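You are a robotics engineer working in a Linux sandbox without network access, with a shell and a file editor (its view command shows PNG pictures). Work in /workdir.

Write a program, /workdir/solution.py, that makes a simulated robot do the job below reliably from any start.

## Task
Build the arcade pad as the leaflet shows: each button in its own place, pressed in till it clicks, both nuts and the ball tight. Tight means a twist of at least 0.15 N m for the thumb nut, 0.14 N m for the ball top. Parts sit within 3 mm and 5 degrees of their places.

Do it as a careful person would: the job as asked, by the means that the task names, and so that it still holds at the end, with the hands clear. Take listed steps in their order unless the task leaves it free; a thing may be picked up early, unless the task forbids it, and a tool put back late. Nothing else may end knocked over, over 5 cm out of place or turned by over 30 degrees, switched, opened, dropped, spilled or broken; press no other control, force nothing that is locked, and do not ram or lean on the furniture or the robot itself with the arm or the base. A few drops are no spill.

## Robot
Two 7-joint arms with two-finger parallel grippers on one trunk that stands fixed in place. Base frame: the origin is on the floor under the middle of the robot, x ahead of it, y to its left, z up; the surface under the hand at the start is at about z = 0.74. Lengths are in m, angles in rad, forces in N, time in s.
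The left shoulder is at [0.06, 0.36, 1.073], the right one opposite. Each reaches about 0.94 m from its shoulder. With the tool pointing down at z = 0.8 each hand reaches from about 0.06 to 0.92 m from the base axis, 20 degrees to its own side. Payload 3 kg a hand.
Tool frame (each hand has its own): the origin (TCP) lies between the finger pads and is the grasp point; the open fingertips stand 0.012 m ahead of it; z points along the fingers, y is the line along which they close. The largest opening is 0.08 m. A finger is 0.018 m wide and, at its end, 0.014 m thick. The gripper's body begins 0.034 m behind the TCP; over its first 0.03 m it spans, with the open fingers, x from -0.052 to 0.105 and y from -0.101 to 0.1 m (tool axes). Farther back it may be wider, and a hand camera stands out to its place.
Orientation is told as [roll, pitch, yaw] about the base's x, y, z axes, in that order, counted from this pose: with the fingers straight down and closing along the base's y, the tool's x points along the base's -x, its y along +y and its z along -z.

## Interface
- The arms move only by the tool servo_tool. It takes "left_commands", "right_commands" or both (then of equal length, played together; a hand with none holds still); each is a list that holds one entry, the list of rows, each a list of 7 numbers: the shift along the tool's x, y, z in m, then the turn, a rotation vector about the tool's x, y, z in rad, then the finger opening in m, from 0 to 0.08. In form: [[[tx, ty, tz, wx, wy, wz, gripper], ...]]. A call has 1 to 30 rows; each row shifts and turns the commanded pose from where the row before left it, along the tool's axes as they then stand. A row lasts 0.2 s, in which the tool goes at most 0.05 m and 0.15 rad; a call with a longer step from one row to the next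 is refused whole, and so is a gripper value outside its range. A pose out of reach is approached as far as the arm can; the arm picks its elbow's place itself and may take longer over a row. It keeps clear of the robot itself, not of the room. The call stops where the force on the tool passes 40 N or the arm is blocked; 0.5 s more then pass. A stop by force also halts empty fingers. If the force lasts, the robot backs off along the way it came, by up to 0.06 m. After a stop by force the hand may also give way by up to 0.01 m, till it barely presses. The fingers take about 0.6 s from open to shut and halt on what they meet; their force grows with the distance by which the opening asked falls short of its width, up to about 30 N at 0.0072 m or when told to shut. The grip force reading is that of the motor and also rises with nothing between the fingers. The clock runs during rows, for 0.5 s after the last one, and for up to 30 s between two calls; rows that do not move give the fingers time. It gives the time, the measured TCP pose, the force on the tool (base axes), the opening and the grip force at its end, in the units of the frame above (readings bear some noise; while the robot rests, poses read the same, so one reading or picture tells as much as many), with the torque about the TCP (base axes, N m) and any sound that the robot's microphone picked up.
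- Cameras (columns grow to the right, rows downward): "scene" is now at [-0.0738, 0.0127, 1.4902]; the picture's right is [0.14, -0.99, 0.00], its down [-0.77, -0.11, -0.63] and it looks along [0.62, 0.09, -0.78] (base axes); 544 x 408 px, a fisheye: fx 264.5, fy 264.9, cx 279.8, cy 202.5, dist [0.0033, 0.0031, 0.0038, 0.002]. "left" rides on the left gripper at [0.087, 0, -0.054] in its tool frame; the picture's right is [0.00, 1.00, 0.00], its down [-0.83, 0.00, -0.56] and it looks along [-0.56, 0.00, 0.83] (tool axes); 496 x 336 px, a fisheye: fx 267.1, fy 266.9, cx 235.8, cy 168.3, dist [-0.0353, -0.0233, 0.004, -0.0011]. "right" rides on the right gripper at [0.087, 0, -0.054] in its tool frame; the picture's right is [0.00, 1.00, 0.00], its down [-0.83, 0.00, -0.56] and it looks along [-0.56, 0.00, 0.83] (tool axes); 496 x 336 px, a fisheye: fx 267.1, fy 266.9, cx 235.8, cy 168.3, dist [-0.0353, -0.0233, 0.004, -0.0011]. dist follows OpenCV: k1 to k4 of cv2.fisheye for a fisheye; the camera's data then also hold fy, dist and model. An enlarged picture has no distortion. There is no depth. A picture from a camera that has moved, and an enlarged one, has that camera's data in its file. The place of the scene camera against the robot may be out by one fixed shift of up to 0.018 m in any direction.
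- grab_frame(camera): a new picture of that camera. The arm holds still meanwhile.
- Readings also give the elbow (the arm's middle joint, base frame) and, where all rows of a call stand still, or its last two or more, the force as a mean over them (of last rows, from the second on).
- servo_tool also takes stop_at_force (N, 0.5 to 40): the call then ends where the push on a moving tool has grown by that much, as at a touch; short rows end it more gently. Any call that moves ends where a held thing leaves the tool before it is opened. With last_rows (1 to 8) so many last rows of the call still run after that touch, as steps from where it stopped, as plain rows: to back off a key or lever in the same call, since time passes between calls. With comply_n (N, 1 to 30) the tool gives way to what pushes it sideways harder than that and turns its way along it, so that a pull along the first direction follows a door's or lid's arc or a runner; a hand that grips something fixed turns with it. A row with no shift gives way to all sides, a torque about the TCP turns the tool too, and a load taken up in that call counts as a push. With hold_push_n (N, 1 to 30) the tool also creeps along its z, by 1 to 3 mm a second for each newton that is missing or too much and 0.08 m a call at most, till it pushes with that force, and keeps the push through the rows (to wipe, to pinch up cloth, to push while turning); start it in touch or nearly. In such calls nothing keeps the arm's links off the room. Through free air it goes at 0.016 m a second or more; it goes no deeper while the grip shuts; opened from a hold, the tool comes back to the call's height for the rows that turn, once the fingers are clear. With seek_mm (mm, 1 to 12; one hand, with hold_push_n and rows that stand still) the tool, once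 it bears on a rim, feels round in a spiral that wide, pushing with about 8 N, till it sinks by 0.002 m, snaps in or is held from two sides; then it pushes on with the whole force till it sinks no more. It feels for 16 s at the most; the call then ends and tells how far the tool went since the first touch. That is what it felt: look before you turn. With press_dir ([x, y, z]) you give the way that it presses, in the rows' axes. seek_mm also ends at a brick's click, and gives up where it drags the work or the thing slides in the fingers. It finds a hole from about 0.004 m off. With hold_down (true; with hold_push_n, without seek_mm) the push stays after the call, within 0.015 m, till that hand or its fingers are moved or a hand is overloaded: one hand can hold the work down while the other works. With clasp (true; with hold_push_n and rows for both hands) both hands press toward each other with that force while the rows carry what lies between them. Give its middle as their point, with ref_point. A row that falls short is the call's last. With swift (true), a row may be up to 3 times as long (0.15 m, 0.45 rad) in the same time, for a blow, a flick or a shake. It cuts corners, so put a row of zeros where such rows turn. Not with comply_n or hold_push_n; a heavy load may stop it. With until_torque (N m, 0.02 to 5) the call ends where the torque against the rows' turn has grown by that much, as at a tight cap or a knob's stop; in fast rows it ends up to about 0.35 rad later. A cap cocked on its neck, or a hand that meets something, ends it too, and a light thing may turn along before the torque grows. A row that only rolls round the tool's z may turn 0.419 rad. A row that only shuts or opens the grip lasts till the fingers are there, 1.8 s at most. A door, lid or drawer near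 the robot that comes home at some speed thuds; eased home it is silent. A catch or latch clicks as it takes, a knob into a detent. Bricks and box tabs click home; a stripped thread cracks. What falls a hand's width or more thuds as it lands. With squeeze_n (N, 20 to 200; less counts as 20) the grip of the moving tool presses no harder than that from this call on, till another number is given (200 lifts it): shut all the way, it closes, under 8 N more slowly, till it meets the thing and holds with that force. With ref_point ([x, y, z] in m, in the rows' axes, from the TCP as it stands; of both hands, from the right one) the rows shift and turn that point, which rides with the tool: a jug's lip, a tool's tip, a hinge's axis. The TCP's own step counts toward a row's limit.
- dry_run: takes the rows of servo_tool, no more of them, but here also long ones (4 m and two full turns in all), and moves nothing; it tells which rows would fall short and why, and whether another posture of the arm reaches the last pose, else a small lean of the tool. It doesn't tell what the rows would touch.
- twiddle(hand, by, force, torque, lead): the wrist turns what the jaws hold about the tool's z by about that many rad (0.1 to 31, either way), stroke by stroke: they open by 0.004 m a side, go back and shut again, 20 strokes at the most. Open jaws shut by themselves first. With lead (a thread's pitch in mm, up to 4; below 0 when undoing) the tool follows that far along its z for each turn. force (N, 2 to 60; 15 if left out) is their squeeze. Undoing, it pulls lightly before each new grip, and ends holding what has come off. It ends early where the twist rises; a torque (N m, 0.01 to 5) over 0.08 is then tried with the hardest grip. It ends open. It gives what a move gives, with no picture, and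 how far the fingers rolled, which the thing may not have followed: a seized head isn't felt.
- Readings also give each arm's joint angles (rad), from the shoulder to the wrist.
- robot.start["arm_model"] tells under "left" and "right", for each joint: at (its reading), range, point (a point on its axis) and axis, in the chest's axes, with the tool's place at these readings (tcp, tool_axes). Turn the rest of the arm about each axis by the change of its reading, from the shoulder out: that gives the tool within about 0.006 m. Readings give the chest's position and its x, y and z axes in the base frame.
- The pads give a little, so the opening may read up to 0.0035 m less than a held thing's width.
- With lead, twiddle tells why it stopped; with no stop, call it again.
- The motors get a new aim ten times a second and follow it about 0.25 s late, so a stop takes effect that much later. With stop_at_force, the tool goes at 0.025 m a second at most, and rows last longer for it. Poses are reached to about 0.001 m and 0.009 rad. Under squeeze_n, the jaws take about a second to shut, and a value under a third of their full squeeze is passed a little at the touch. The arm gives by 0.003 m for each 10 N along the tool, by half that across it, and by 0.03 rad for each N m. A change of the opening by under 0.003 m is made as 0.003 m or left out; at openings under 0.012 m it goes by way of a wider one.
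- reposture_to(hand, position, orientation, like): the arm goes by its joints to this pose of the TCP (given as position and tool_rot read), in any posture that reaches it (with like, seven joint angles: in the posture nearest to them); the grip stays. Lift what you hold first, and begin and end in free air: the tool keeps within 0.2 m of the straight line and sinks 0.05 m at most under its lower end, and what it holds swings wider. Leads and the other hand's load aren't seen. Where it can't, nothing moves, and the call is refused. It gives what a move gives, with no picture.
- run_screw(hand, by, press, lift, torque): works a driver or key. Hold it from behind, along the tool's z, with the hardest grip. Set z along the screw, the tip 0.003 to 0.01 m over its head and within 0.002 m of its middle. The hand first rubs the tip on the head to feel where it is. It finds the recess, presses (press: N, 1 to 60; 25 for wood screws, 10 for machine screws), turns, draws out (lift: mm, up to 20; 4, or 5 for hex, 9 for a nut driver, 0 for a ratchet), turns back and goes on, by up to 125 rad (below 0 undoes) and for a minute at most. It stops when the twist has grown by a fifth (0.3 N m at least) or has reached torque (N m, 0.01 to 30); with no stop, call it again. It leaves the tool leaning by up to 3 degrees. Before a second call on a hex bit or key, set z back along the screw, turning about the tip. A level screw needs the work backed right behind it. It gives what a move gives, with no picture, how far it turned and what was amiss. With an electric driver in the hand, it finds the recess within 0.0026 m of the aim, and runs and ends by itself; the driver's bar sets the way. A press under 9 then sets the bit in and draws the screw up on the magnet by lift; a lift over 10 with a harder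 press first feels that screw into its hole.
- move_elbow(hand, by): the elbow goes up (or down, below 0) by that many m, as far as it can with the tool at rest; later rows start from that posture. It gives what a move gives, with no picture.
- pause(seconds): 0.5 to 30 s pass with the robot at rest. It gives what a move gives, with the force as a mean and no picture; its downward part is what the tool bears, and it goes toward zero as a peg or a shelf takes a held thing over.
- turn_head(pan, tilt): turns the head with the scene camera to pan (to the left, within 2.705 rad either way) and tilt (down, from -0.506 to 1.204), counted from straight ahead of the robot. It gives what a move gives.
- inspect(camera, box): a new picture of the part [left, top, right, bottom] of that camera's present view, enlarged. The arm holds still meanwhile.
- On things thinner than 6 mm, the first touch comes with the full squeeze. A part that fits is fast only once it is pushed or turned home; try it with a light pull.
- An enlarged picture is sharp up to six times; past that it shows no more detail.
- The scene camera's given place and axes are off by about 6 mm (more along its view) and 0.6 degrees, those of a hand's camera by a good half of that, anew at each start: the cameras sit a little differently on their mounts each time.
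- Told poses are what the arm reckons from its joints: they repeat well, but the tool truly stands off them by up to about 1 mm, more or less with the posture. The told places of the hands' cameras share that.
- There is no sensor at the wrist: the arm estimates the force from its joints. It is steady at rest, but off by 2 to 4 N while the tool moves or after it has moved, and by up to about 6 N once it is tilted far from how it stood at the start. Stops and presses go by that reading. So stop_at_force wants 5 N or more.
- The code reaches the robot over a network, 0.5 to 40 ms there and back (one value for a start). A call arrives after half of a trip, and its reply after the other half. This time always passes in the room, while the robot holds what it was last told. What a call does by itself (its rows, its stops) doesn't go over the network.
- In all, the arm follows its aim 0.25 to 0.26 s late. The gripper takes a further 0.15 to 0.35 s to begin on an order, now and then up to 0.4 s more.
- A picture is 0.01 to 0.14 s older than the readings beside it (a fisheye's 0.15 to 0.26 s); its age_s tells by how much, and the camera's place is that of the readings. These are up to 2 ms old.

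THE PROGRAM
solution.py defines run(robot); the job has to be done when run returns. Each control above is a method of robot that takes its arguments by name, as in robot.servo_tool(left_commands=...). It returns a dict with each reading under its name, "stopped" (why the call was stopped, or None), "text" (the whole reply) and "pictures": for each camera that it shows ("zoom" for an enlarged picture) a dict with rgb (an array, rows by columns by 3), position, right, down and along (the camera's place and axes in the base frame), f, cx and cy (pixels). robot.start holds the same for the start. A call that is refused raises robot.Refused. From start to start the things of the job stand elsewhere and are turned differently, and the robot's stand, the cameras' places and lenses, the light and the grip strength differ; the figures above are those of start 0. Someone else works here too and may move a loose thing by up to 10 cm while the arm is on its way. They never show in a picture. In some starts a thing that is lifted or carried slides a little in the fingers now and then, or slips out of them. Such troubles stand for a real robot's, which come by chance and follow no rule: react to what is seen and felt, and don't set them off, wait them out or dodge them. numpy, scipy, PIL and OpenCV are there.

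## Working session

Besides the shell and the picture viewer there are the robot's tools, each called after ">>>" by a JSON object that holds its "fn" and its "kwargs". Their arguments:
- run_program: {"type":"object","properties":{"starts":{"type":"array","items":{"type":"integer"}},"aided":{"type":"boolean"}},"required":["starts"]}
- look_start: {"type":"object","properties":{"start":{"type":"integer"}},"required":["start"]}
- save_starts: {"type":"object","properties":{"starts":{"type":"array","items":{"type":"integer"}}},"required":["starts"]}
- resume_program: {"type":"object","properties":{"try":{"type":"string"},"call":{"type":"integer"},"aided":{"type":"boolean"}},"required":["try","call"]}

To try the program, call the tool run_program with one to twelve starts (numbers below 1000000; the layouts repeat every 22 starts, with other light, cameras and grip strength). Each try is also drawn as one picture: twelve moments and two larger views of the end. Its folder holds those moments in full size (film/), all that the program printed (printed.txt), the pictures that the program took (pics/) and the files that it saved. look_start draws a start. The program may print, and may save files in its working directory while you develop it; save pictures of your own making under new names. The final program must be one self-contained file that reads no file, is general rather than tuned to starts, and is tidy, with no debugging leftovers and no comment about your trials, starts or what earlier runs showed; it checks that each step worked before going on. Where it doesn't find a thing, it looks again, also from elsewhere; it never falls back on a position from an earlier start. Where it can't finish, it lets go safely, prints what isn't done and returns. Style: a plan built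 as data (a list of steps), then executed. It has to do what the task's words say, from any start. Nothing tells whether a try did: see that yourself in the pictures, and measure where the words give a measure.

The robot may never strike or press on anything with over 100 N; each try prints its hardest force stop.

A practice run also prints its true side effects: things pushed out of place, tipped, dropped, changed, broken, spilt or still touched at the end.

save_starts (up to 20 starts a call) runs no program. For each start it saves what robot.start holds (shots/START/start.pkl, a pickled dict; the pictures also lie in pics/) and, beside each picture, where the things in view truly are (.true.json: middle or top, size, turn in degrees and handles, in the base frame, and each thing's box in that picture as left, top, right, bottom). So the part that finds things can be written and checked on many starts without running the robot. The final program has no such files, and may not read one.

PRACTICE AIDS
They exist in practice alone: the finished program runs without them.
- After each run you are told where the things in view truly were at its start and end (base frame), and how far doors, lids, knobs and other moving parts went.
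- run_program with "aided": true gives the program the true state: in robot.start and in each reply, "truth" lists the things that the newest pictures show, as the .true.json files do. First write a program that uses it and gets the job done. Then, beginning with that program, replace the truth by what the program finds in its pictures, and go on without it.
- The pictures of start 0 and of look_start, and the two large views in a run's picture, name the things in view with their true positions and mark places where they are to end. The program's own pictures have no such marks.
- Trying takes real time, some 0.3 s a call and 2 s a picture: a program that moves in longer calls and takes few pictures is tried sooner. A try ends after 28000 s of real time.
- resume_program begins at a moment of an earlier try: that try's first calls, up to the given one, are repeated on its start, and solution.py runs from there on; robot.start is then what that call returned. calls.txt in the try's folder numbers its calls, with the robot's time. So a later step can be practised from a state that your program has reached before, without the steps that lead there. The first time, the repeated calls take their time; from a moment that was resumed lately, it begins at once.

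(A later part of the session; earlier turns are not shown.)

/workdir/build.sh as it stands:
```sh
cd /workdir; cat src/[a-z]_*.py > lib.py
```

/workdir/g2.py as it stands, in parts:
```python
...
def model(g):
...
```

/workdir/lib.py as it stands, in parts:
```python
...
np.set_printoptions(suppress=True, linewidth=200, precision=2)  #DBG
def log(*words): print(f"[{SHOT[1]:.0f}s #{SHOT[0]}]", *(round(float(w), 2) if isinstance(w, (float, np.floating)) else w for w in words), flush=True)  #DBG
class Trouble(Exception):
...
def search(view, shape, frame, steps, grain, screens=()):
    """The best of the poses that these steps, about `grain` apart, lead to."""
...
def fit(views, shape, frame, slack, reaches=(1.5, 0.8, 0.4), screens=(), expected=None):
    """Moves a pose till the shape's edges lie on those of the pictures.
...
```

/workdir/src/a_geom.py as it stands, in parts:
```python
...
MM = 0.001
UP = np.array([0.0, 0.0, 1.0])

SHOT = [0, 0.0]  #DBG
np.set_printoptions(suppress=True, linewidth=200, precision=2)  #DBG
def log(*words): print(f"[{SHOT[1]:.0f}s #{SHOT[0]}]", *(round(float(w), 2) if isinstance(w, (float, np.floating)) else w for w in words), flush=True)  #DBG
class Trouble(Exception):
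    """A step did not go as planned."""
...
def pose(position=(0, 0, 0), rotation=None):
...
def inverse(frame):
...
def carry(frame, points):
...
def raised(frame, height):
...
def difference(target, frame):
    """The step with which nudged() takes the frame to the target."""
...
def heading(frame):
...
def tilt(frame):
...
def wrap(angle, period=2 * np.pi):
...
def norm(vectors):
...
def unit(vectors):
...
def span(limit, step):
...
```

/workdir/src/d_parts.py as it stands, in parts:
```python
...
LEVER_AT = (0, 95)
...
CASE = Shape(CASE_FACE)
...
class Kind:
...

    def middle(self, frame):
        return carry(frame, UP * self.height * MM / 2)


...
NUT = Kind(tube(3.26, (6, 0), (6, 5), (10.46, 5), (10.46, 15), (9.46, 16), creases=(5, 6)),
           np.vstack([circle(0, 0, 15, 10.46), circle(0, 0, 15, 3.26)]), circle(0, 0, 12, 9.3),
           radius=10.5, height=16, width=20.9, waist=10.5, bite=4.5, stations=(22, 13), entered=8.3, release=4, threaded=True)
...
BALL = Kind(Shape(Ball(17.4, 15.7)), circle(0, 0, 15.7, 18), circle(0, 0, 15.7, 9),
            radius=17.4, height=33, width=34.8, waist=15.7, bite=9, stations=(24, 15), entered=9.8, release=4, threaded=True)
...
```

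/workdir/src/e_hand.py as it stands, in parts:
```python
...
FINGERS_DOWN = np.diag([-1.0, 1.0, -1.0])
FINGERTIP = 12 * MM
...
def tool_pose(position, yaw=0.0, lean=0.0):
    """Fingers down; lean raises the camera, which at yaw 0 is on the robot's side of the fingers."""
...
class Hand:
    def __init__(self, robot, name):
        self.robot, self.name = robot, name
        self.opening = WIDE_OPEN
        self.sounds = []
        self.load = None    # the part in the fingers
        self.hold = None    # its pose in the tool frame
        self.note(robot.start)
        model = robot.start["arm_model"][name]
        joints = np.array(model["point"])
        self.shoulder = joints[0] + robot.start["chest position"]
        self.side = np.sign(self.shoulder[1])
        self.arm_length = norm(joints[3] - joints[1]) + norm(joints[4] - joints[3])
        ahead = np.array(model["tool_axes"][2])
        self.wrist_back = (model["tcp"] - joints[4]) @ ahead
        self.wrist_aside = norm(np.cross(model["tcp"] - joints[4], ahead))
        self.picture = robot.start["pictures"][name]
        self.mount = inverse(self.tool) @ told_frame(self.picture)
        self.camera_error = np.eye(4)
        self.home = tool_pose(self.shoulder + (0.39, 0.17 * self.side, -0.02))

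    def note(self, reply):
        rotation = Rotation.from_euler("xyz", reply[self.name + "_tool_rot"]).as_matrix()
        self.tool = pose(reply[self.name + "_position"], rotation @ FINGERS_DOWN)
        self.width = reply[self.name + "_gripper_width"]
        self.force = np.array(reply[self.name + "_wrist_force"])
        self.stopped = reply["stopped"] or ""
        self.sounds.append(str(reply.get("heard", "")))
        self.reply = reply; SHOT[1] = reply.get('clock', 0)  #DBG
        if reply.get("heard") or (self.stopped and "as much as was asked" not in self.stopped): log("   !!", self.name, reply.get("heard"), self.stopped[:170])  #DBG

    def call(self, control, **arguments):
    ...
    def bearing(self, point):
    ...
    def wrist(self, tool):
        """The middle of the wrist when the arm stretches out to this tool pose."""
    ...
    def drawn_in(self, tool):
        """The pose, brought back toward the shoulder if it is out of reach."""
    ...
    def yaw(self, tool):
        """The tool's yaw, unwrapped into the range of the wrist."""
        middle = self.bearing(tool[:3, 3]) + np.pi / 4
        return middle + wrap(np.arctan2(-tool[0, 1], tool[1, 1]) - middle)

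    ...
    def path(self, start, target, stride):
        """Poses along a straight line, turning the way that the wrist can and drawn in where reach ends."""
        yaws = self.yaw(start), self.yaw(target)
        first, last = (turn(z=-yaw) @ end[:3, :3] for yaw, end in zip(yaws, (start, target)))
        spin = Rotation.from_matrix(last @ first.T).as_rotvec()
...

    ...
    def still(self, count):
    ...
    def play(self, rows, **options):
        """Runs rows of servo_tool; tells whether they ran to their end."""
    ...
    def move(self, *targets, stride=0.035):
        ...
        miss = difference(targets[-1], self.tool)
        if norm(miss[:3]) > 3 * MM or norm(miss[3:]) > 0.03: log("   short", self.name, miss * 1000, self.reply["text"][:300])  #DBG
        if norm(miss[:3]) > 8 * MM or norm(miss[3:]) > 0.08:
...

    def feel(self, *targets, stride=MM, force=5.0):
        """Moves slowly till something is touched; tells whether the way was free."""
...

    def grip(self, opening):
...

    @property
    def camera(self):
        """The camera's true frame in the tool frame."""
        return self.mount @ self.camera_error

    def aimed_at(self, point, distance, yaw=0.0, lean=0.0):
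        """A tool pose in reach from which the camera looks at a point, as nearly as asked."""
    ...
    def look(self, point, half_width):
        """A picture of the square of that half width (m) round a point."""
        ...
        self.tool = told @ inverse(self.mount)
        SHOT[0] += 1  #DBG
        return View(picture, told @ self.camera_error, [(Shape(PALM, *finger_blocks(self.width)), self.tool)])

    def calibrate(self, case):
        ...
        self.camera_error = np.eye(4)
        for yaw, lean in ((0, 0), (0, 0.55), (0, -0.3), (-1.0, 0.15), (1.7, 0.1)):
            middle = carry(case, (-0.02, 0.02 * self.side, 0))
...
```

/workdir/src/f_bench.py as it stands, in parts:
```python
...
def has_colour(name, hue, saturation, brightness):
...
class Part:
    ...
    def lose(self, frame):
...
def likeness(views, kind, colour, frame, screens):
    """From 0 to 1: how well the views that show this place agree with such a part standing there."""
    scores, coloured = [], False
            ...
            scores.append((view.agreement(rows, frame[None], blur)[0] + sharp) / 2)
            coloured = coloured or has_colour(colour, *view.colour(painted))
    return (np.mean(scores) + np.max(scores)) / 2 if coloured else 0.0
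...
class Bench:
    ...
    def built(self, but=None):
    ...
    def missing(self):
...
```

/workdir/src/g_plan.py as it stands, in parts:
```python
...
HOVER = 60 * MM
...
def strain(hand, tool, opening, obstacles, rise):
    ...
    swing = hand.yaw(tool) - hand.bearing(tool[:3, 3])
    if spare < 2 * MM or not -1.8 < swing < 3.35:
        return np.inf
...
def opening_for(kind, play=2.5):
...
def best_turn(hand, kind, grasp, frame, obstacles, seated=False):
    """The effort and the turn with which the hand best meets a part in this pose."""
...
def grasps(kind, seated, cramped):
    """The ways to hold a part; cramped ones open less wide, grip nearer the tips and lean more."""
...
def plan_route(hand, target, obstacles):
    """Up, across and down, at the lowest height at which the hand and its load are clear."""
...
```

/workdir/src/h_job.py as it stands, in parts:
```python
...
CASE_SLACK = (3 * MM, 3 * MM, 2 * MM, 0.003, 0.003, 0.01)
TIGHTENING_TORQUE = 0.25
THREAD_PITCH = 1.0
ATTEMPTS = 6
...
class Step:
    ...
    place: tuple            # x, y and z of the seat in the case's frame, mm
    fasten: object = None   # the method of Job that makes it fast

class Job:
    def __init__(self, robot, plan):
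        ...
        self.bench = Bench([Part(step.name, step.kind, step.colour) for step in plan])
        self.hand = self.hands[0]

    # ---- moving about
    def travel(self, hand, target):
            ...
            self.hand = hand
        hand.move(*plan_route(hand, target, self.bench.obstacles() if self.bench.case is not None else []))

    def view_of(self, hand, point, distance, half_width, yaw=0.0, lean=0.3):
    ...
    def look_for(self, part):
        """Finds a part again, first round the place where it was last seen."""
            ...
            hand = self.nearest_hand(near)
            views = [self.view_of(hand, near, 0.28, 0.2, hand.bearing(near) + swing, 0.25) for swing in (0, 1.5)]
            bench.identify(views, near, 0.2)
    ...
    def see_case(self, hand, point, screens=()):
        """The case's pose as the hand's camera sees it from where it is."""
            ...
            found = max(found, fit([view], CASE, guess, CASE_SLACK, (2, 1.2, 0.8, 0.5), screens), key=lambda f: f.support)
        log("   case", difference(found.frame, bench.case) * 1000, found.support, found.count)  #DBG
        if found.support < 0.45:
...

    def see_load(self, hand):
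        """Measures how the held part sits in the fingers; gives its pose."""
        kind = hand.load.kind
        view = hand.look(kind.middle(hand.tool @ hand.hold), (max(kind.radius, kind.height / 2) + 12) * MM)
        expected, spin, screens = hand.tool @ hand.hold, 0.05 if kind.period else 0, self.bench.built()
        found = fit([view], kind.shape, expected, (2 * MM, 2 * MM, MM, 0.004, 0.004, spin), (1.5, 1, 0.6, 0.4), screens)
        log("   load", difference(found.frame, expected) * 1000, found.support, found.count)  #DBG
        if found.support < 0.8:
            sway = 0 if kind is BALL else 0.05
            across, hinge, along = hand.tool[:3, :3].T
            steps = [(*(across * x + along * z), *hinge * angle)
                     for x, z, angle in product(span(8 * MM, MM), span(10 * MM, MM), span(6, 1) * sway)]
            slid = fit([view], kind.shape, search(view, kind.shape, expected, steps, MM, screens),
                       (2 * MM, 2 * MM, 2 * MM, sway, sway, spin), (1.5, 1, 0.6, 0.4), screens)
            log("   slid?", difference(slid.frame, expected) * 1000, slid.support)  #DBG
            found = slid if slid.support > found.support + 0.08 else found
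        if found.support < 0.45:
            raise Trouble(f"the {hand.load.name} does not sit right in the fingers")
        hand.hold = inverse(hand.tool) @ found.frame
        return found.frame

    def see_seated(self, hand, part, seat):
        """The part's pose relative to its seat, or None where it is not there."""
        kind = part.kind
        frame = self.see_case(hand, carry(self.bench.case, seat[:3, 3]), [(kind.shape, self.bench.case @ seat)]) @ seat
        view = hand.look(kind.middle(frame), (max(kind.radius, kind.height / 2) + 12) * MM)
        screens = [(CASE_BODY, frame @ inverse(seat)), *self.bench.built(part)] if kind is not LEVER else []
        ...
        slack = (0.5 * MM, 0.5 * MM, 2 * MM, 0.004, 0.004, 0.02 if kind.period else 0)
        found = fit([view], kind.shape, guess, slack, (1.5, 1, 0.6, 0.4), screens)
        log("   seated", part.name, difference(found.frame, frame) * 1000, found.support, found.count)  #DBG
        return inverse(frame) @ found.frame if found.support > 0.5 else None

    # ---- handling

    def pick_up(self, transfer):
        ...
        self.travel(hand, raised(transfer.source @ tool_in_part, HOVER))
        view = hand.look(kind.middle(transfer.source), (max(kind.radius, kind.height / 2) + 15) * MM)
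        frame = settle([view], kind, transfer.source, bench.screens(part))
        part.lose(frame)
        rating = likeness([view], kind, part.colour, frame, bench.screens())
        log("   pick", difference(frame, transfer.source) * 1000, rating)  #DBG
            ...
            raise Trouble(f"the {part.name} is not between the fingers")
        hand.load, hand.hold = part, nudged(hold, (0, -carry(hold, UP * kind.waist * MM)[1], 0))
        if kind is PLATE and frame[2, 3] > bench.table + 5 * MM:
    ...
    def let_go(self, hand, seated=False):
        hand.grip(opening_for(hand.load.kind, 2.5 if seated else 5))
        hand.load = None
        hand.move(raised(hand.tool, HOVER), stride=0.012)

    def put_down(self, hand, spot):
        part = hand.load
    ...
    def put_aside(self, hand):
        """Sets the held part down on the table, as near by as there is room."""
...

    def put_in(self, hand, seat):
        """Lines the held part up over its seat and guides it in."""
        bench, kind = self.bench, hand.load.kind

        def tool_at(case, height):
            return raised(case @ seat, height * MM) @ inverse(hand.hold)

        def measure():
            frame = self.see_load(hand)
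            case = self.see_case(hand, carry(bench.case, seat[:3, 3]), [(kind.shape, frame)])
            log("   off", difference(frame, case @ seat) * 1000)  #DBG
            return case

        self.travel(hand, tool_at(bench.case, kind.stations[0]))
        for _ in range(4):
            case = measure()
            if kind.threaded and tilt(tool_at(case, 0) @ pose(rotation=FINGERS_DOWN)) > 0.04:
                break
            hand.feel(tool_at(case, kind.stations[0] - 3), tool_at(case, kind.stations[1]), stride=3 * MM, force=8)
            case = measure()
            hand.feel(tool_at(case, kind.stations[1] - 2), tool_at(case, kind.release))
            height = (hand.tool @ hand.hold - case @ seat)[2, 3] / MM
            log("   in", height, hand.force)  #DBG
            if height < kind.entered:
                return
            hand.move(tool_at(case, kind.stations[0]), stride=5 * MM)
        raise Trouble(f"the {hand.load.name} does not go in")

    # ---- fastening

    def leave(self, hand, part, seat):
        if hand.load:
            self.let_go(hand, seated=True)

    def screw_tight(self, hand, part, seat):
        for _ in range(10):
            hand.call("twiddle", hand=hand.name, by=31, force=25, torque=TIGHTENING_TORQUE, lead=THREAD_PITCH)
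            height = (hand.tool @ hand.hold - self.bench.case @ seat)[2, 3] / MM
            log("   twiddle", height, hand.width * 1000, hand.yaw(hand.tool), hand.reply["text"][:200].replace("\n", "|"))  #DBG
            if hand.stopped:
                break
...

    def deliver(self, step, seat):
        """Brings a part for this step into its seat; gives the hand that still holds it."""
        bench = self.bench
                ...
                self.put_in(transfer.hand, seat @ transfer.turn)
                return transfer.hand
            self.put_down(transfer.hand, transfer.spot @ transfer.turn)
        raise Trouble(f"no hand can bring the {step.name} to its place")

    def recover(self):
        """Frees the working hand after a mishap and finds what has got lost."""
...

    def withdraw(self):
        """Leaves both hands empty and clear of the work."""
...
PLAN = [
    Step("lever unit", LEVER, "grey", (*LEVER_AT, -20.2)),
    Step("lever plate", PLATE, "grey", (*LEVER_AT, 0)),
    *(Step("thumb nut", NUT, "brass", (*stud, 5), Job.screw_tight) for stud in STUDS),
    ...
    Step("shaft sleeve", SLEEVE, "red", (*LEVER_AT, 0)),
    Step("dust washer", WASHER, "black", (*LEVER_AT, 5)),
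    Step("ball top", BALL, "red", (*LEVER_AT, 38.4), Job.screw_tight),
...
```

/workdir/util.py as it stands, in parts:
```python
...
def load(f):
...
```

```bash
cd /workdir
python3 - <<'E'
import pickle
m=pickle.load(open('shots/0/start.pkl','rb'))['arm_model']; print({k:m[k]['range'] for k in m})
p='src/e_hand.py'; s=open(p).read()
s=s.replace("middle = self.bearing(tool[:3, 3]) + np.pi / 4","middle = self.bearing(tool[:3, 3]) + self.mid_twist")
s=s.replace("        self.side = np.sign","        self.mid_twist = np.mean(model[\"range\"][-1])\n        self.side = np.sign")
s=s.replace('''        self.force = np.array(reply[self.name + "_wrist_force"])
''','''        self.force = np.array(reply[self.name + "_wrist_force"])  #DBG
        self.twist = reply[self.name + "_joint angles"][-1]
        self.elbow = np.array(reply[self.name + "_elbow"])
''')
s=s.replace('''        yaws = self.yaw(start), self.yaw(target)
''','''        yaws = [self.yaw(start), self.yaw(target)]
        if abs(yaws[1] - yaws[0]) > 6:
            yaws[1] = yaws[0] + wrap(yaws[1] - yaws[0])
''')
s=s.replace('''log("   short", self.name, miss * 1000, self.reply["text"][:300])''','''log("   short", self.name, miss * 1000, self.reply[self.name + "_joint angles"], [l for l in self.reply["text"].split("\\n") if "reach" in l or "row" in l])''')
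s=s.replace('''    @property
    def camera(self):''','''    def raise_elbow(self):
        """Brings the elbow back over the line from the shoulder to the wrist, if it has strayed."""
        sideways = unit(np.cross(UP, self.wrist(self.tool) - self.shoulder))
        if abs((self.elbow - self.shoulder) @ sideways) > 0.07:
            before = self.elbow  #DBG
            self.call("move_elbow", hand=self.name, by=0.3)
            log("   elbow", before, self.elbow, (self.elbow - self.shoulder) @ sideways)  #DBG

    def roll(self, angle, step=0.4, **options):
        count = int(abs(angle) / step) + 1
        return self.play([[0, 0, 0, 0, 0, angle / count, self.opening]] * count + self.still(2), **options)

    def unwind(self):
        """Takes the wrist's last joint away from its ends."""
        excess = self.twist - np.clip(self.twist, self.mid_twist - 1.6, self.mid_twist + 1.6)
        self.roll(excess)
        self.raise_elbow()

    @property
    def camera(self):''')
s=s.replace("(-1.0, 0.15), (1.7, 0.1))","(1.0, 0.15), (-1.7, 0.1))")
s=s.replace("        SHOT[0] += 1  #DBG\n","        SHOT[0] += 1; KEEP[SHOT[0]] = dict(frame=told @ self.camera_error, tool=self.tool, width=self.width, hand=self.name, items=[])  #DBG\n")
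open(p,'w').write(s)

p='src/a_geom.py'; s=open(p).read()
s=s.replace("SHOT = [0, 0.0]  #DBG\n","""SHOT = [0, 0.0]; KEEP = {}  #DBG
def name_of(thing): return next((k for k, v in globals().items() if v is thing or getattr(v, "shape", None) is thing), None)  #DBG
def keep(shape, frame, screens=()): import pickle; KEEP[SHOT[0]]["items"].append((name_of(shape), frame, [(name_of(a), b) for a, b in screens])); pickle.dump(KEEP, open("keep.pkl", "wb"))  #DBG
""")
open(p,'w').write(s)

p='src/g_plan.py'; s=open(p).read()
s=s.replace("not -1.8 < swing < 3.35","abs(swing - hand.mid_twist) > 2.5")
open(p,'w').write(s)

p='src/f_bench.py'; s=open(p).read()
s=s.replace('''with such a part standing there."""''','''with such a part (of any colour, if None)."""''')
s=s.replace("coloured = coloured or has_colour(","coloured = coloured or colour is None or has_colour(")
open(p,'w').write(s)

p='src/h_job.py'; s=open(p).read()
s=s.replace('''        hand.move(*plan_route(hand, target, self.bench.obstacles() if self.bench.case is not None else []))
''','''        hand.raise_elbow()
        *over, target = plan_route(hand, target, self.bench.obstacles() if self.bench.case is not None else [])
        hand.move(*over)
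        hand.raise_elbow()
        hand.move(target, stride=0.02)
''')
s=s.replace("for swing in (0, 1.5)]","for swing in (0, -1.5)]")
s=s.replace("likeness([view], kind, part.colour, frame, bench.screens())","likeness([view], kind, None, frame, bench.screens())\n        keep(kind.shape, frame, bench.screens())  #DBG")
s=s.replace('''        log("   case", diff''','''        keep(CASE, found.frame, screens)  #DBG
        log("   case", diff''')
s=s.replace('''        log("   seated", part''','''        keep(kind.shape, found.frame, screens)  #DBG
        log("   seated", part''')
# in-hand measure: keep the height known from the pick unless the part has slid
a=s.index('    def see_load'); b=s.index('    def see_seated')
s=s[:a]+'''    def see_load(self, hand):
        """Measures how the held part sits in the fingers; gives its pose."""
        kind, screens = hand.load.kind, self.bench.built()
        view = hand.look(kind.middle(hand.tool @ hand.hold), kind.frame_size)
        expected, spin = hand.tool @ hand.hold, 0.05 if kind.period else 0
        found = fit([view], kind.shape, expected, (2 * MM, 2 * MM, 0.1 * MM, 0.002, 0.002, spin), REACHES, screens)
        log("   load", hand.tool[:3, :3].T @ difference(found.frame, expected)[:3] * 1000, found.support, found.count)  #DBG
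        if found.support < 0.85:
            sway = 0 if kind is BALL else 0.05
            across, hinge, along = hand.tool[:3, :3].T
            steps = [(*(across * x + along * z), *hinge * angle)
                     for x, z, angle in product(span(8 * MM, MM), span(10 * MM, MM), span(6, 1) * sway)]
            guesses = expected, search(view, kind.shape, expected, steps, MM, screens)
            slid = max((fit([view], kind.shape, guess, (2 * MM, 2 * MM, 2 * MM, sway, sway, spin), REACHES, screens)
                        for guess in guesses), key=lambda option: option.support)
            log("   slid?", np.ravel(difference(slid.frame, expected).reshape(2, 3) @ hand.tool[:3, :3]) * 1000, slid.support)  #DBG
            found = slid if slid.support > found.support + 0.1 else found
        keep(kind.shape, found.frame, screens)  #DBG
        if found.support < 0.45:
            raise Trouble(f"the {hand.load.name} does not sit right in the fingers")
        hand.hold = inverse(hand.tool) @ found.frame
        return found.frame

'''+s[b:]
s=s.replace("(max(kind.radius, kind.height / 2) + 12) * MM","kind.frame_size").replace("(max(kind.radius, kind.height / 2) + 15) * MM","kind.frame_size + 3 * MM")
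s=s.replace("slack, (1.5, 1, 0.6, 0.4), screens)","slack, REACHES, screens)")
s=s.replace("TIGHTENING_TORQUE = 0.25","REACHES = (1.5, 1, 0.6, 0.4)\nPROBES = ((0, 0), (1.2, 0), (-1.2, 0), (0, 1.2), (0, -1.2), (2.2, 0), (-2.2, 0))\nTIGHTENING_TORQUE = 0.2")
s=s.replace("        self.hand = self.hands[0]\n","        self.hand = self.hands[0]   # the one at work; the other one waits at its home\n        self.part = None            # the one last picked up\n")
s=s.replace("        hand.load, hand.hold = part, nudged","        self.part = hand.load = part\n        hand.hold = nudged")
s=s.replace('''        hand.load = None
        hand.move(raised(hand.tool, HOVER), stride=0.012)

    def put_down''','''        hand.load = None
        hand.move(raised(hand.tool, HOVER - 15 * MM), stride=0.012)

    def put_down''')
a=s.index('    def put_in'); b=s.index('    def deliver')
s=s[:a]+'''    def put_in(self, hand, seat):
        """Lines the held part up over its seat and guides it in, feeling round if it meets a rim."""
        bench, kind = self.bench, hand.load.kind
        high, low = kind.stations

        def tool_at(height, aside=(0, 0)):
            return raised(case @ seat, height * MM) @ inverse(hand.hold) @ pose((aside[0] * MM, aside[1] * MM, 0))

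        def measure():
            frame = self.see_load(hand)
            seen = self.see_case(hand, carry(bench.case, seat[:3, 3]), [(kind.shape, frame)])
            log("   off", difference(frame, seen @ seat) * 1000)  #DBG
            return seen

        case = bench.case
        self.travel(hand, tool_at(high))
        case = measure()
        if kind.threaded and tilt(tool_at(0) @ pose(rotation=FINGERS_DOWN)) > 0.04:
            raise Trouble(f"the {hand.load.name} is askew in the fingers")
        hand.feel(tool_at(high - 3), tool_at(low), stride=3 * MM, force=8)
        for aside in PROBES:
            case = measure()
            hand.feel(tool_at(low - 2, aside), tool_at(kind.release, aside), force=7)
            height = (hand.tool @ hand.hold - case @ seat)[2, 3] / MM
            log("   in", aside, height, hand.force, hand.stopped[:40])  #DBG
            if height < kind.entered:
                return
            hand.move(tool_at(max(low, height + 3)), stride=2 * MM)
        raise Trouble(f"the {hand.load.name} does not go in")

    def attend(self, part):
        """Brings an empty hand over a part that is in its seat, as if it had just let go of it."""
        frame, obstacles = self.bench.case @ part.seat, self.bench.obstacles(part)
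        options = [(*best_turn(hand, part.kind, grasp, frame, obstacles, True), hand, grasp)
                   for hand, grasp in product(self.hands, grasps(part.kind, True, False))]
        _, spin, hand, grasp = min(options, key=lambda option: option[0] + option[3].effort)
        hand.opening, hand.hold = grasp.opening, inverse(spin @ inverse(grasp.hold))
        self.travel(hand, raised(frame @ inverse(hand.hold), HOVER))

    # ---- fastening

    def leave(self, part):
        if self.hand.load:
            self.let_go(self.hand, seated=True)

    def screw_tight(self, part):
        hand, kind, felt = self.hand, part.kind, 0
        straight = tool_pose(UP * (kind.waist * MM + FINGERTIP - kind.bite * MM), hand.yaw(hand.tool) - heading(self.bench.case))
        for _ in range(10):
            if not hand.load:
                height = self.height_of(part)
                hand.move(raised(self.bench.case @ part.seat @ straight, max(0, height)), stride=4 * MM)
                felt = felt + 1 if height < 0.8 * MM else felt
                if height < 1.2 * MM and felt >= 3:
                    break
            hand.call("twiddle", hand=hand.name, by=31, force=15, torque=TIGHTENING_TORQUE, lead=THREAD_PITCH)
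            log("   twiddle", (hand.tool - self.bench.case @ part.seat @ straight)[:3, 3] * 1000, hand.reply.get("fingers rolled"), hand.reply.get("strokes"), hand.twist)  #DBG
            felt = 3 if "torque asked" in hand.stopped else felt
            hand.load, hand.opening = None, opening_for(kind, 6)
            hand.unwind()
            hand.move(pose(hand.tool[:3, 3], (self.bench.case @ straight)[:3, :3]))
        else:
            raise Trouble(f"the {part.name} does not get tight")
        if kind is NUT:
            hand.grip(0)
            hand.roll(1.2, 0.12)
            hand.grip(opening_for(kind, 6))
        hand.move(raised(hand.tool, HOVER - 15 * MM), stride=0.012)

    def click_in(self, part):
        hand = self.hand
        self.leave(part)
        self.height_of(part)
        top = carry(self.bench.case @ part.seat, UP * part.kind.height * MM)
        touch = pose(top - hand.tool[:3, 2] * FINGERTIP, hand.tool[:3, :3])
        hand.grip(0)
        hand.move(raised(touch, 10 * MM), stride=0.012)
        for force in (27, 35):
            if not self.clicked():
                hand.feel(raised(touch, -25 * MM), stride=2 * MM, force=force)
                log("   press", difference(hand.tool, touch)[:3] * 1000, hand.force)  #DBG
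                hand.move(raised(touch, 10 * MM), stride=0.012)
        hand.opening = opening_for(part.kind, 7)
        hand.move(raised(touch, 30 * MM), stride=8 * MM)
        if not self.clicked():
            raise Trouble(f"the {part.name} does not click")

    def clicked(self):
        return any("snap" in sound for hand in self.hands for sound in hand.sounds)

    # ---- the steps

'''+s[b:]
s=s.replace('''gives the hand that still holds it."""''','''the hand still holds it then."""''')
s=s.replace('''                return transfer.hand
''','''                transfer.part.seat = seat
                return
''')
a=s.index('    def recover'); b=s.index('    def withdraw')
s=s[:a]+'''    def recover(self, step, seat):
        """Frees the working hand after a mishap and finds what has got lost; tells whether the seat is taken."""
        hand, part = self.hand, self.part
        hand.play(hand.still(3))
        if hand.load and (part.seat is not None or hand.width < (part.kind.width - 5) * MM):
            hand.load.lose(hand.tool)
            hand.load = None
        if not hand.load:
            hand.grip(hand.width + 10 * MM)
        hand.move(hand.drawn_in(raised(hand.tool, HOVER)), stride=0.012)
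        hand.unwind()
        if hand.load:
            self.put_aside(hand)
        if part and part.frame is None and part.name == step.name:
            if part.seat is not None or norm((part.last_seen - carry(self.bench.case, seat[:3, 3]))[:2]) < 30 * MM:
                part.seat = seat
                self.attend(part)
                if self.see_seated(part) is not None:
                    return True
                part.seat = None
                part.lose(self.hand.tool)
        for lost in self.bench.missing():
            if lost.frame is None:
                self.look_for(lost)
        return False

    def carry_out(self, step):
        seat, self.part = pose(np.array(step.place) * MM), None
        for hand in self.hands:
            hand.sounds.clear()
        for attempt in range(ATTEMPTS):
            try:
                if not attempt or not self.recover(step, seat):
                    self.deliver(step, seat)
                step.fasten(self, self.part)
                if self.height_of(self.part) > 1.8 * MM:
                    raise Trouble(f"the {step.name} stands proud of its place")
                return
            except Trouble as trouble:
                reason = trouble
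                log("TROUBLE", trouble)  #DBG
        raise reason

'''+s[b:]
s=s.replace('''    def see_seated(self, hand, part, seat):
        """The part's pose relative to its seat, or None where it is not there."""
        kind = part.kind
        frame = self.see_case(hand, carry(self.bench.case, seat[:3, 3]), [(kind.shape, self.bench.case @ seat)]) @ seat
''','''    def see_seated(self, part):
        """The part's pose relative to its seat, or None where it is not there."""
        hand, kind, seat = self.hand, part.kind, part.seat
        frame = self.see_case(hand, carry(self.bench.case, seat[:3, 3])) @ seat
''')
s=s.replace('''    # ---- handling
''','''    def height_of(self, part):
        offset = self.see_seated(part)
        if offset is None or norm(offset[:2, 3]) > 2.5 * MM:
            raise Trouble(f"the {part.name} is not in its place")
        return offset[2, 3]

    # ---- handling
''')
s=s.replace("    fasten: object = None   # the method of Job that makes it fast","    fasten: object          # the method of Job that makes it fast")
s=s.replace('(*LEVER_AT, -20.2))','(*LEVER_AT, -20.2), Job.leave)').replace('(*LEVER_AT, 0))','(*LEVER_AT, 0), Job.leave)').replace('(*LEVER_AT, 5))','(*LEVER_AT, 5), Job.leave)')
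open(p,'w').write(s)
p='src/d_parts.py'; s=open(p).read()
s=s.replace('''    def middle(self, frame):''','''    @property
    def frame_size(self):
        """The half width (m) of a picture that shows it whole."""
        return (max(self.radius, self.height / 2) + 12) * MM

    def middle(self, frame):''')
open(p,'w').write(s)
E
sh build.sh; export OMP_NUM_THREADS=1; (python3 t11.py 2 1 & python3 t11.py 10 4; wait)
```

```text
{'left': [[-2.86234, 2.86234], [-1.72788, 1.72788], [-2.86234, 2.86234], [0.10472, 3.03687], [-2.86234, 2.86234], [-0.57596, 3.12414], [-3.64774, 2.07694]], 'right': [[-2.86234, 2.86234], [-1.72788, 1.72788], [-2.86234, 2.86234], [0.10472, 3.03687], [-2.86234, 2.86234], [-0.57596, 3.12414], [-3.64774, 2.07694]]}
10 60 l0.1 FAIL l1.2 l1.2 r2.1/-0.20 r6.3/0.80>l0.6 l0.7 l0.5 l0.6 r0.8 l1.7 r0.7 r2.3 r0.6 r2.3 l1.4 l2.9 l0.6
2 127 l0.1 l2.8 l1.2 l1.8 r1.2/-0.10 r0.9 r0.7 r0.5 r0.8 r0.7 r1.3 r0.6 r8.2/0.75>r2.3 r0.6 r4.2/-0.15 l1.2 l2.9 l0.7
4 169 l0.1 l2.8 l1.3 l5.2/-0.20>l1.2 l0.7 l0.9 r2.3>l1.1 l0.6 l0.8 l0.7 r2.2>l1.1 l0.8 r3.6/-0.20 r0.6 l9.3/0.30 l1.3 l2.9 l4.8/0.15>l0.6
1 228 l0.1 l2.8 l1.2 l1.9 r0.5 r0.7 r0.6 r0.5 r0.8 r0.7 r3.3/0.30 r0.6 r6.6/0.70>l2.2 r0.6 r5.6/0.25 l1.3 l2.9 l0.6
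```

```bash
cd /workdir; python3 - <<'E'
p='src/h_job.py'; s=open(p).read()
s=s.replace("        hand.unwind()\n        if hand.load:\n            self.put_aside","        if hand.load:\n            self.put_aside")
open(p,'w').write(s)
p='src/a_geom.py'; s=open(p).read()
s=s.replace("for w in words), flush=True)","for w in words), file=open('log.txt', 'a'), flush=True)")
open(p,'w').write(s)
E
cat > show.sh <<'E'
cut -c1-${3:-150} /workdir/runs/$1/log.txt | grep -aE "${2:-.}"
E
sh build.sh; cp lib.py solution.py; python3 -c "import solution"
```

```text
(no output)
```

>>> {"fn": "run_program", "kwargs": {"starts": [0,10,4,1,3]}}

```text
start 0: the program ran to its end; ended at 2615 s after 951 calls; force stops 0; side effects: none; picture: runs/019_start0/film.png
truly, at the start (base frame, m): lever unit middle [0.514, 0.237, 0.774], turned 23.0 degrees; lever plate middle [0.755, 0.295, 0.756], turned -103.0 degrees; shaft sleeve middle [0.868, 0.389, 0.759], turned 29.0 degrees; dust washer middle [0.725, 0.401, 0.761], turned -90.0 degrees; thumb nut middle [0.699, 0.471, 0.748], turned -132.0 degrees; thumb nut middle [0.598, 0.359, 0.748], turned -83.0 degrees; ball top middle [0.628, 0.546, 0.756], turned 116.0 degrees; large red pushbutton middle [0.871, -0.225, 0.755], turned 130.0 degrees; large red pushbutton middle [0.658, -0.353, 0.755], turned -135.0 degrees; large yellow pushbutton middle [0.521, -0.068, 0.755], turned -70.0 degrees; large yellow pushbutton middle [0.583, -0.28, 0.755], turned 149.0 degrees; large green pushbutton middle [0.487, -0.386, 0.755], turned 113.0 degrees; large green pushbutton middle [0.671, -0.191, 0.755], turned -60.0 degrees; large blue pushbutton middle [0.826, 0.037, 0.755], turned 29.0 degrees; large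 blue pushbutton middle [0.492, 0.079, 0.755], turned 17.0 degrees; small white pushbutton middle [0.605, -0.148, 0.755], turned 54.0 degrees
truly, at the end (base frame, m): lever unit middle [0.663, 0.165, 0.806], turned 2.0 degrees; lever plate middle [0.664, 0.165, 0.794], turned -90.0 degrees; shaft sleeve middle [0.663, 0.165, 0.811], turned 17.0 degrees; dust washer middle [0.663, 0.166, 0.798], turned -112.0 degrees; thumb nut middle [0.616, 0.165, 0.805], turned 144.0 degrees; thumb nut middle [0.71, 0.166, 0.805], turned -93.0 degrees; ball top middle [0.663, 0.165, 0.848], turned 81.0 degrees; large red pushbutton middle [0.672, 0.065, 0.787], turned 141.0 degrees; large red pushbutton middle [0.63, 0.065, 0.787], turned -99.0 degrees; large yellow pushbutton middle [0.684, 0.025, 0.787], turned -103.0 degrees; large yellow pushbutton middle [0.642, 0.025, 0.787], turned -141.0 degrees; large green pushbutton middle [0.642, -0.015, 0.787], turned -168.0 degrees; large green pushbutton middle [0.684, -0.015, 0.787], turned -168.0 degrees; large blue pushbutton middle [0.679, -0.055, 0.787], turned 77.0 degrees; large blue pushbutton middle [0.637, -0.055, 0.787], turned 75.0 degrees; small white pushbutton middle [0.732, -0.014, 0.787], turned 83.0 degrees
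Stopped, as the ball top does not get tight. Not done: ball top

start 10: the program ran to its end; ended at 720 s after 232 calls; force stops 0; side effects: none; picture: runs/019_start10/film.png
truly, at the start (base frame, m): lever unit middle [0.525, 0.417, 0.774], turned -60.0 degrees; lever plate middle [0.675, 0.381, 0.756], turned -93.0 degrees; shaft sleeve middle [0.823, 0.348, 0.759], turned 169.0 degrees; dust washer middle [0.692, 0.493, 0.761], turned -104.0 degrees; thumb nut middle [0.604, 0.636, 0.748], turned 97.0 degrees; thumb nut middle [0.553, 0.601, 0.748], turned 155.0 degrees; ball top middle [0.489, 0.673, 0.756], turned -55.0 degrees; large red pushbutton middle [0.529, -0.146, 0.755], turned 175.0 degrees; large red pushbutton middle [0.514, 0.28, 0.755], turned 82.0 degrees; large yellow pushbutton middle [0.745, -0.193, 0.755], turned 4.0 degrees; large yellow pushbutton middle [0.81, 0.14, 0.755], turned -98.0 degrees; large green pushbutton middle [0.737, -0.091, 0.755], turned -53.0 degrees; large green pushbutton middle [0.633, -0.095, 0.755], turned 75.0 degrees; large blue pushbutton middle [0.566, -0.297, 0.755], turned 36.0 degrees; large blue pushbutton middle [0.518, 0.08, 0.755], turned 24.0 degrees; small white pushbutton middle [0.804, -0.278, 0.755], turned -21.0 degrees
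truly, at the end (base frame, m): lever unit middle [0.662, 0.264, 0.806], turned -89.0 degrees; lever plate middle [0.662, 0.264, 0.794], turned -89.0 degrees; shaft sleeve middle [0.823, 0.348, 0.759], turned 169.0 degrees; dust washer middle [0.692, 0.493, 0.761], turned -104.0 degrees; thumb nut middle [0.708, 0.265, 0.805], turned 45.0 degrees; thumb nut middle [0.614, 0.264, 0.805], turned -51.0 degrees; ball top middle [0.489, 0.673, 0.756], turned -55.0 degrees; large red pushbutton middle [0.529, -0.146, 0.755], turned 175.0 degrees; large red pushbutton middle [0.514, 0.28, 0.755], turned 82.0 degrees; large yellow pushbutton middle [0.745, -0.193, 0.755], turned 4.0 degrees; large yellow pushbutton middle [0.81, 0.14, 0.755], turned -98.0 degrees; large green pushbutton middle [0.737, -0.091, 0.755], turned -53.0 degrees; large green pushbutton middle [0.633, -0.095, 0.755], turned 75.0 degrees; large blue pushbutton middle [0.566, -0.297, 0.755], turned 36.0 degrees; large blue pushbutton middle [0.518, 0.08, 0.755], turned 24.0 degrees; small white pushbutton middle [0.731, 0.125, 0.787], turned 10.0 degrees
Stopped, as the right hand fell short. Not done: small white button, small orange button, large red button, large red button, large yellow button, large yellow button, large green button, large green button, large blue button, large blue button, shaft sleeve, dust washer, ball top

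start 4: the program ran to its end; ended at 2758 s after 1027 calls; force stops 0; side effects: none; picture: runs/019_start4/film.png
truly, at the start (base frame, m): lever unit middle [0.543, 0.254, 0.774], turned -6.0 degrees; lever plate middle [0.774, 0.405, 0.756], turned -100.0 degrees; shaft sleeve middle [0.779, 0.502, 0.759], turned 106.0 degrees; dust washer middle [0.692, 0.563, 0.761], turned -87.0 degrees; thumb nut middle [0.556, 0.102, 0.748], turned -93.0 degrees; thumb nut middle [0.872, 0.481, 0.748], turned -102.0 degrees; ball top middle [0.866, 0.274, 0.756], turned 4.0 degrees; large red pushbutton middle [0.676, -0.043, 0.755], turned -12.0 degrees; large red pushbutton middle [0.583, 0.002, 0.755], turned 110.0 degrees; large yellow pushbutton middle [0.492, 0.103, 0.755], turned -48.0 degrees; large yellow pushbutton middle [0.715, -0.134, 0.755], turned 174.0 degrees; large green pushbutton middle [0.631, -0.146, 0.755], turned -164.0 degrees; large green pushbutton middle [0.829, -0.174, 0.755], turned -51.0 degrees; large blue pushbutton middle [0.605, -0.224, 0.755], turned -10.0 degrees; large blue pushbutton middle [0.869, 0.097, 0.755], turned 126.0 degrees; small white pushbutton middle [0.604, -0.071, 0.755], turned -11.0 degrees
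truly, at the end (base frame, m): lever unit middle [0.714, 0.264, 0.806], turned 2.0 degrees; lever plate middle [0.714, 0.264, 0.794], turned -90.0 degrees; shaft sleeve middle [0.714, 0.264, 0.811], turned 95.0 degrees; dust washer middle [0.714, 0.264, 0.798], turned -114.0 degrees; thumb nut middle [0.761, 0.264, 0.805], turned -119.0 degrees; thumb nut middle [0.667, 0.264, 0.805], turned -124.0 degrees; ball top middle [0.714, 0.264, 0.848], turned -177.0 degrees; large red pushbutton middle [0.723, 0.164, 0.787], turned 62.0 degrees; large red pushbutton middle [0.681, 0.164, 0.787], turned 113.0 degrees; large yellow pushbutton middle [0.693, 0.124, 0.787], turned -114.0 degrees; large yellow pushbutton middle [0.735, 0.124, 0.787], turned -169.0 degrees; large green pushbutton middle [0.693, 0.084, 0.787], turned -101.0 degrees; large green pushbutton middle [0.735, 0.084, 0.787], turned -14.0 degrees; large blue pushbutton middle [0.687, 0.044, 0.787], turned 54.0 degrees; large blue pushbutton middle [0.729, 0.044, 0.787], turned -166.0 degrees; small white pushbutton middle [0.783, 0.124, 0.787], turned 37.0 degrees
Stopped, as the ball top does not get tight. Not done: ball top

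start 1: the program ran to its end; ended at 1059 s after 371 calls; force stops 0; side effects: none; picture: runs/019_start1/film.png
truly, at the start (base frame, m): lever unit middle [0.52, 0.28, 0.774], turned 33.0 degrees; lever plate middle [0.732, 0.275, 0.756], turned -77.0 degrees; shaft sleeve middle [0.531, 0.43, 0.759], turned 10.0 degrees; dust washer middle [0.721, 0.373, 0.761], turned -89.0 degrees; thumb nut middle [0.488, 0.109, 0.748], turned -141.0 degrees; thumb nut middle [0.805, 0.161, 0.748], turned 77.0 degrees; ball top middle [0.549, 0.375, 0.756], turned -8.0 degrees; large red pushbutton middle [0.632, -0.211, 0.755], turned 129.0 degrees; large red pushbutton middle [0.511, -0.322, 0.755], turned 52.0 degrees; large yellow pushbutton middle [0.871, -0.175, 0.755], turned -136.0 degrees; large yellow pushbutton middle [0.677, -0.282, 0.755], turned -140.0 degrees; large green pushbutton middle [0.765, -0.424, 0.755], turned 127.0 degrees; large green pushbutton middle [0.934, -0.259, 0.755], turned 88.0 degrees; large blue pushbutton middle [0.809, 0.005, 0.755], turned -12.0 degrees; large blue pushbutton middle [0.532, -0.244, 0.755], turned -22.0 degrees; small white pushbutton middle [0.681, -0.369, 0.755], turned -139.0 degrees
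truly, at the end (base frame, m): lever unit middle [0.663, 0.116, 0.806], turned 1.0 degrees; lever plate middle [0.663, 0.116, 0.794], turned -89.0 degrees; shaft sleeve middle [0.531, 0.43, 0.759], turned 10.0 degrees; dust washer middle [0.721, 0.373, 0.761], turned -89.0 degrees; thumb nut middle [0.71, 0.116, 0.805], turned -140.0 degrees; thumb nut middle [0.616, 0.115, 0.805], turned 57.0 degrees; ball top middle [0.549, 0.375, 0.756], turned -8.0 degrees; large red pushbutton middle [0.672, 0.016, 0.787], turned 87.0 degrees; large red pushbutton middle [0.63, 0.016, 0.787], turned 80.0 degrees; large yellow pushbutton middle [0.871, -0.175, 0.755], turned -136.0 degrees; large yellow pushbutton middle [0.642, -0.024, 0.787], turned -56.0 degrees; large green pushbutton middle [0.765, -0.424, 0.755], turned 127.0 degrees; large green pushbutton middle [0.934, -0.259, 0.755], turned 88.0 degrees; large blue pushbutton middle [0.809, 0.005, 0.755], turned -12.0 degrees; large blue pushbutton middle [0.532, -0.244, 0.755], turned -22.0 degrees; small white pushbutton middle [0.732, -0.024, 0.787], turned -112.0 degrees
Stopped, as the right hand fell short. Not done: large yellow button, large green button, large green button, large blue button, large blue button, shaft sleeve, dust washer, ball top

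start 3: the program ran to its end; ended at 747 s after 230 calls; force stops 0; side effects: none; picture: runs/019_start3/film.png
truly, at the start (base frame, m): lever unit middle [0.551, 0.148, 0.774], turned 179.0 degrees; lever plate middle [0.679, 0.336, 0.756], turned -80.0 degrees; shaft sleeve middle [0.839, 0.278, 0.759], turned -14.0 degrees; dust washer middle [0.813, 0.48, 0.761], turned -69.0 degrees; thumb nut middle [0.567, 0.423, 0.748], turned -113.0 degrees; thumb nut middle [0.601, 0.535, 0.748], turned -142.0 degrees; ball top middle [0.642, 0.426, 0.756], turned 91.0 degrees; large red pushbutton middle [0.785, -0.346, 0.755], turned -40.0 degrees; large red pushbutton middle [0.706, -0.213, 0.755], turned 80.0 degrees; large yellow pushbutton middle [0.935, -0.258, 0.755], turned -180.0 degrees; large yellow pushbutton middle [0.806, -0.189, 0.755], turned -26.0 degrees; large green pushbutton middle [0.648, -0.194, 0.755], turned -119.0 degrees; large green pushbutton middle [0.547, -0.206, 0.755], turned 102.0 degrees; large blue pushbutton middle [0.621, -0.283, 0.755], turned 83.0 degrees; large blue pushbutton middle [0.554, 0.064, 0.755], turned 55.0 degrees; small white pushbutton middle [0.519, -0.044, 0.755], turned 98.0 degrees
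truly, at the end (base frame, m): lever unit middle [0.713, 0.214, 0.806], turned -179.0 degrees; lever plate middle [0.713, 0.214, 0.794], turned -90.0 degrees; shaft sleeve middle [0.839, 0.278, 0.759], turned -14.0 degrees; dust washer middle [0.813, 0.48, 0.761], turned -69.0 degrees; thumb nut middle [0.665, 0.214, 0.805], turned -137.0 degrees; thumb nut middle [0.759, 0.215, 0.805], turned 171.0 degrees; ball top middle [0.642, 0.426, 0.756], turned 91.0 degrees; large red pushbutton middle [0.785, -0.346, 0.755], turned -40.0 degrees; large red pushbutton middle [0.706, -0.213, 0.755], turned 80.0 degrees; large yellow pushbutton middle [0.935, -0.258, 0.755], turned -180.0 degrees; large yellow pushbutton middle [0.806, -0.189, 0.755], turned -26.0 degrees; large green pushbutton middle [0.648, -0.194, 0.755], turned -119.0 degrees; large green pushbutton middle [0.547, -0.206, 0.755], turned 102.0 degrees; large blue pushbutton middle [0.621, -0.283, 0.755], turned 83.0 degrees; large blue pushbutton middle [0.554, 0.064, 0.755], turned 55.0 degrees; small white pushbutton middle [0.782, 0.075, 0.787], turned 120.0 degrees
Stopped, as the right hand fell short. Not done: small white button, small orange button, large red button, large red button, large yellow button, large yellow button, large green button, large green button, large blue button, large blue button, shaft sleeve, dust washer, ball top
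```

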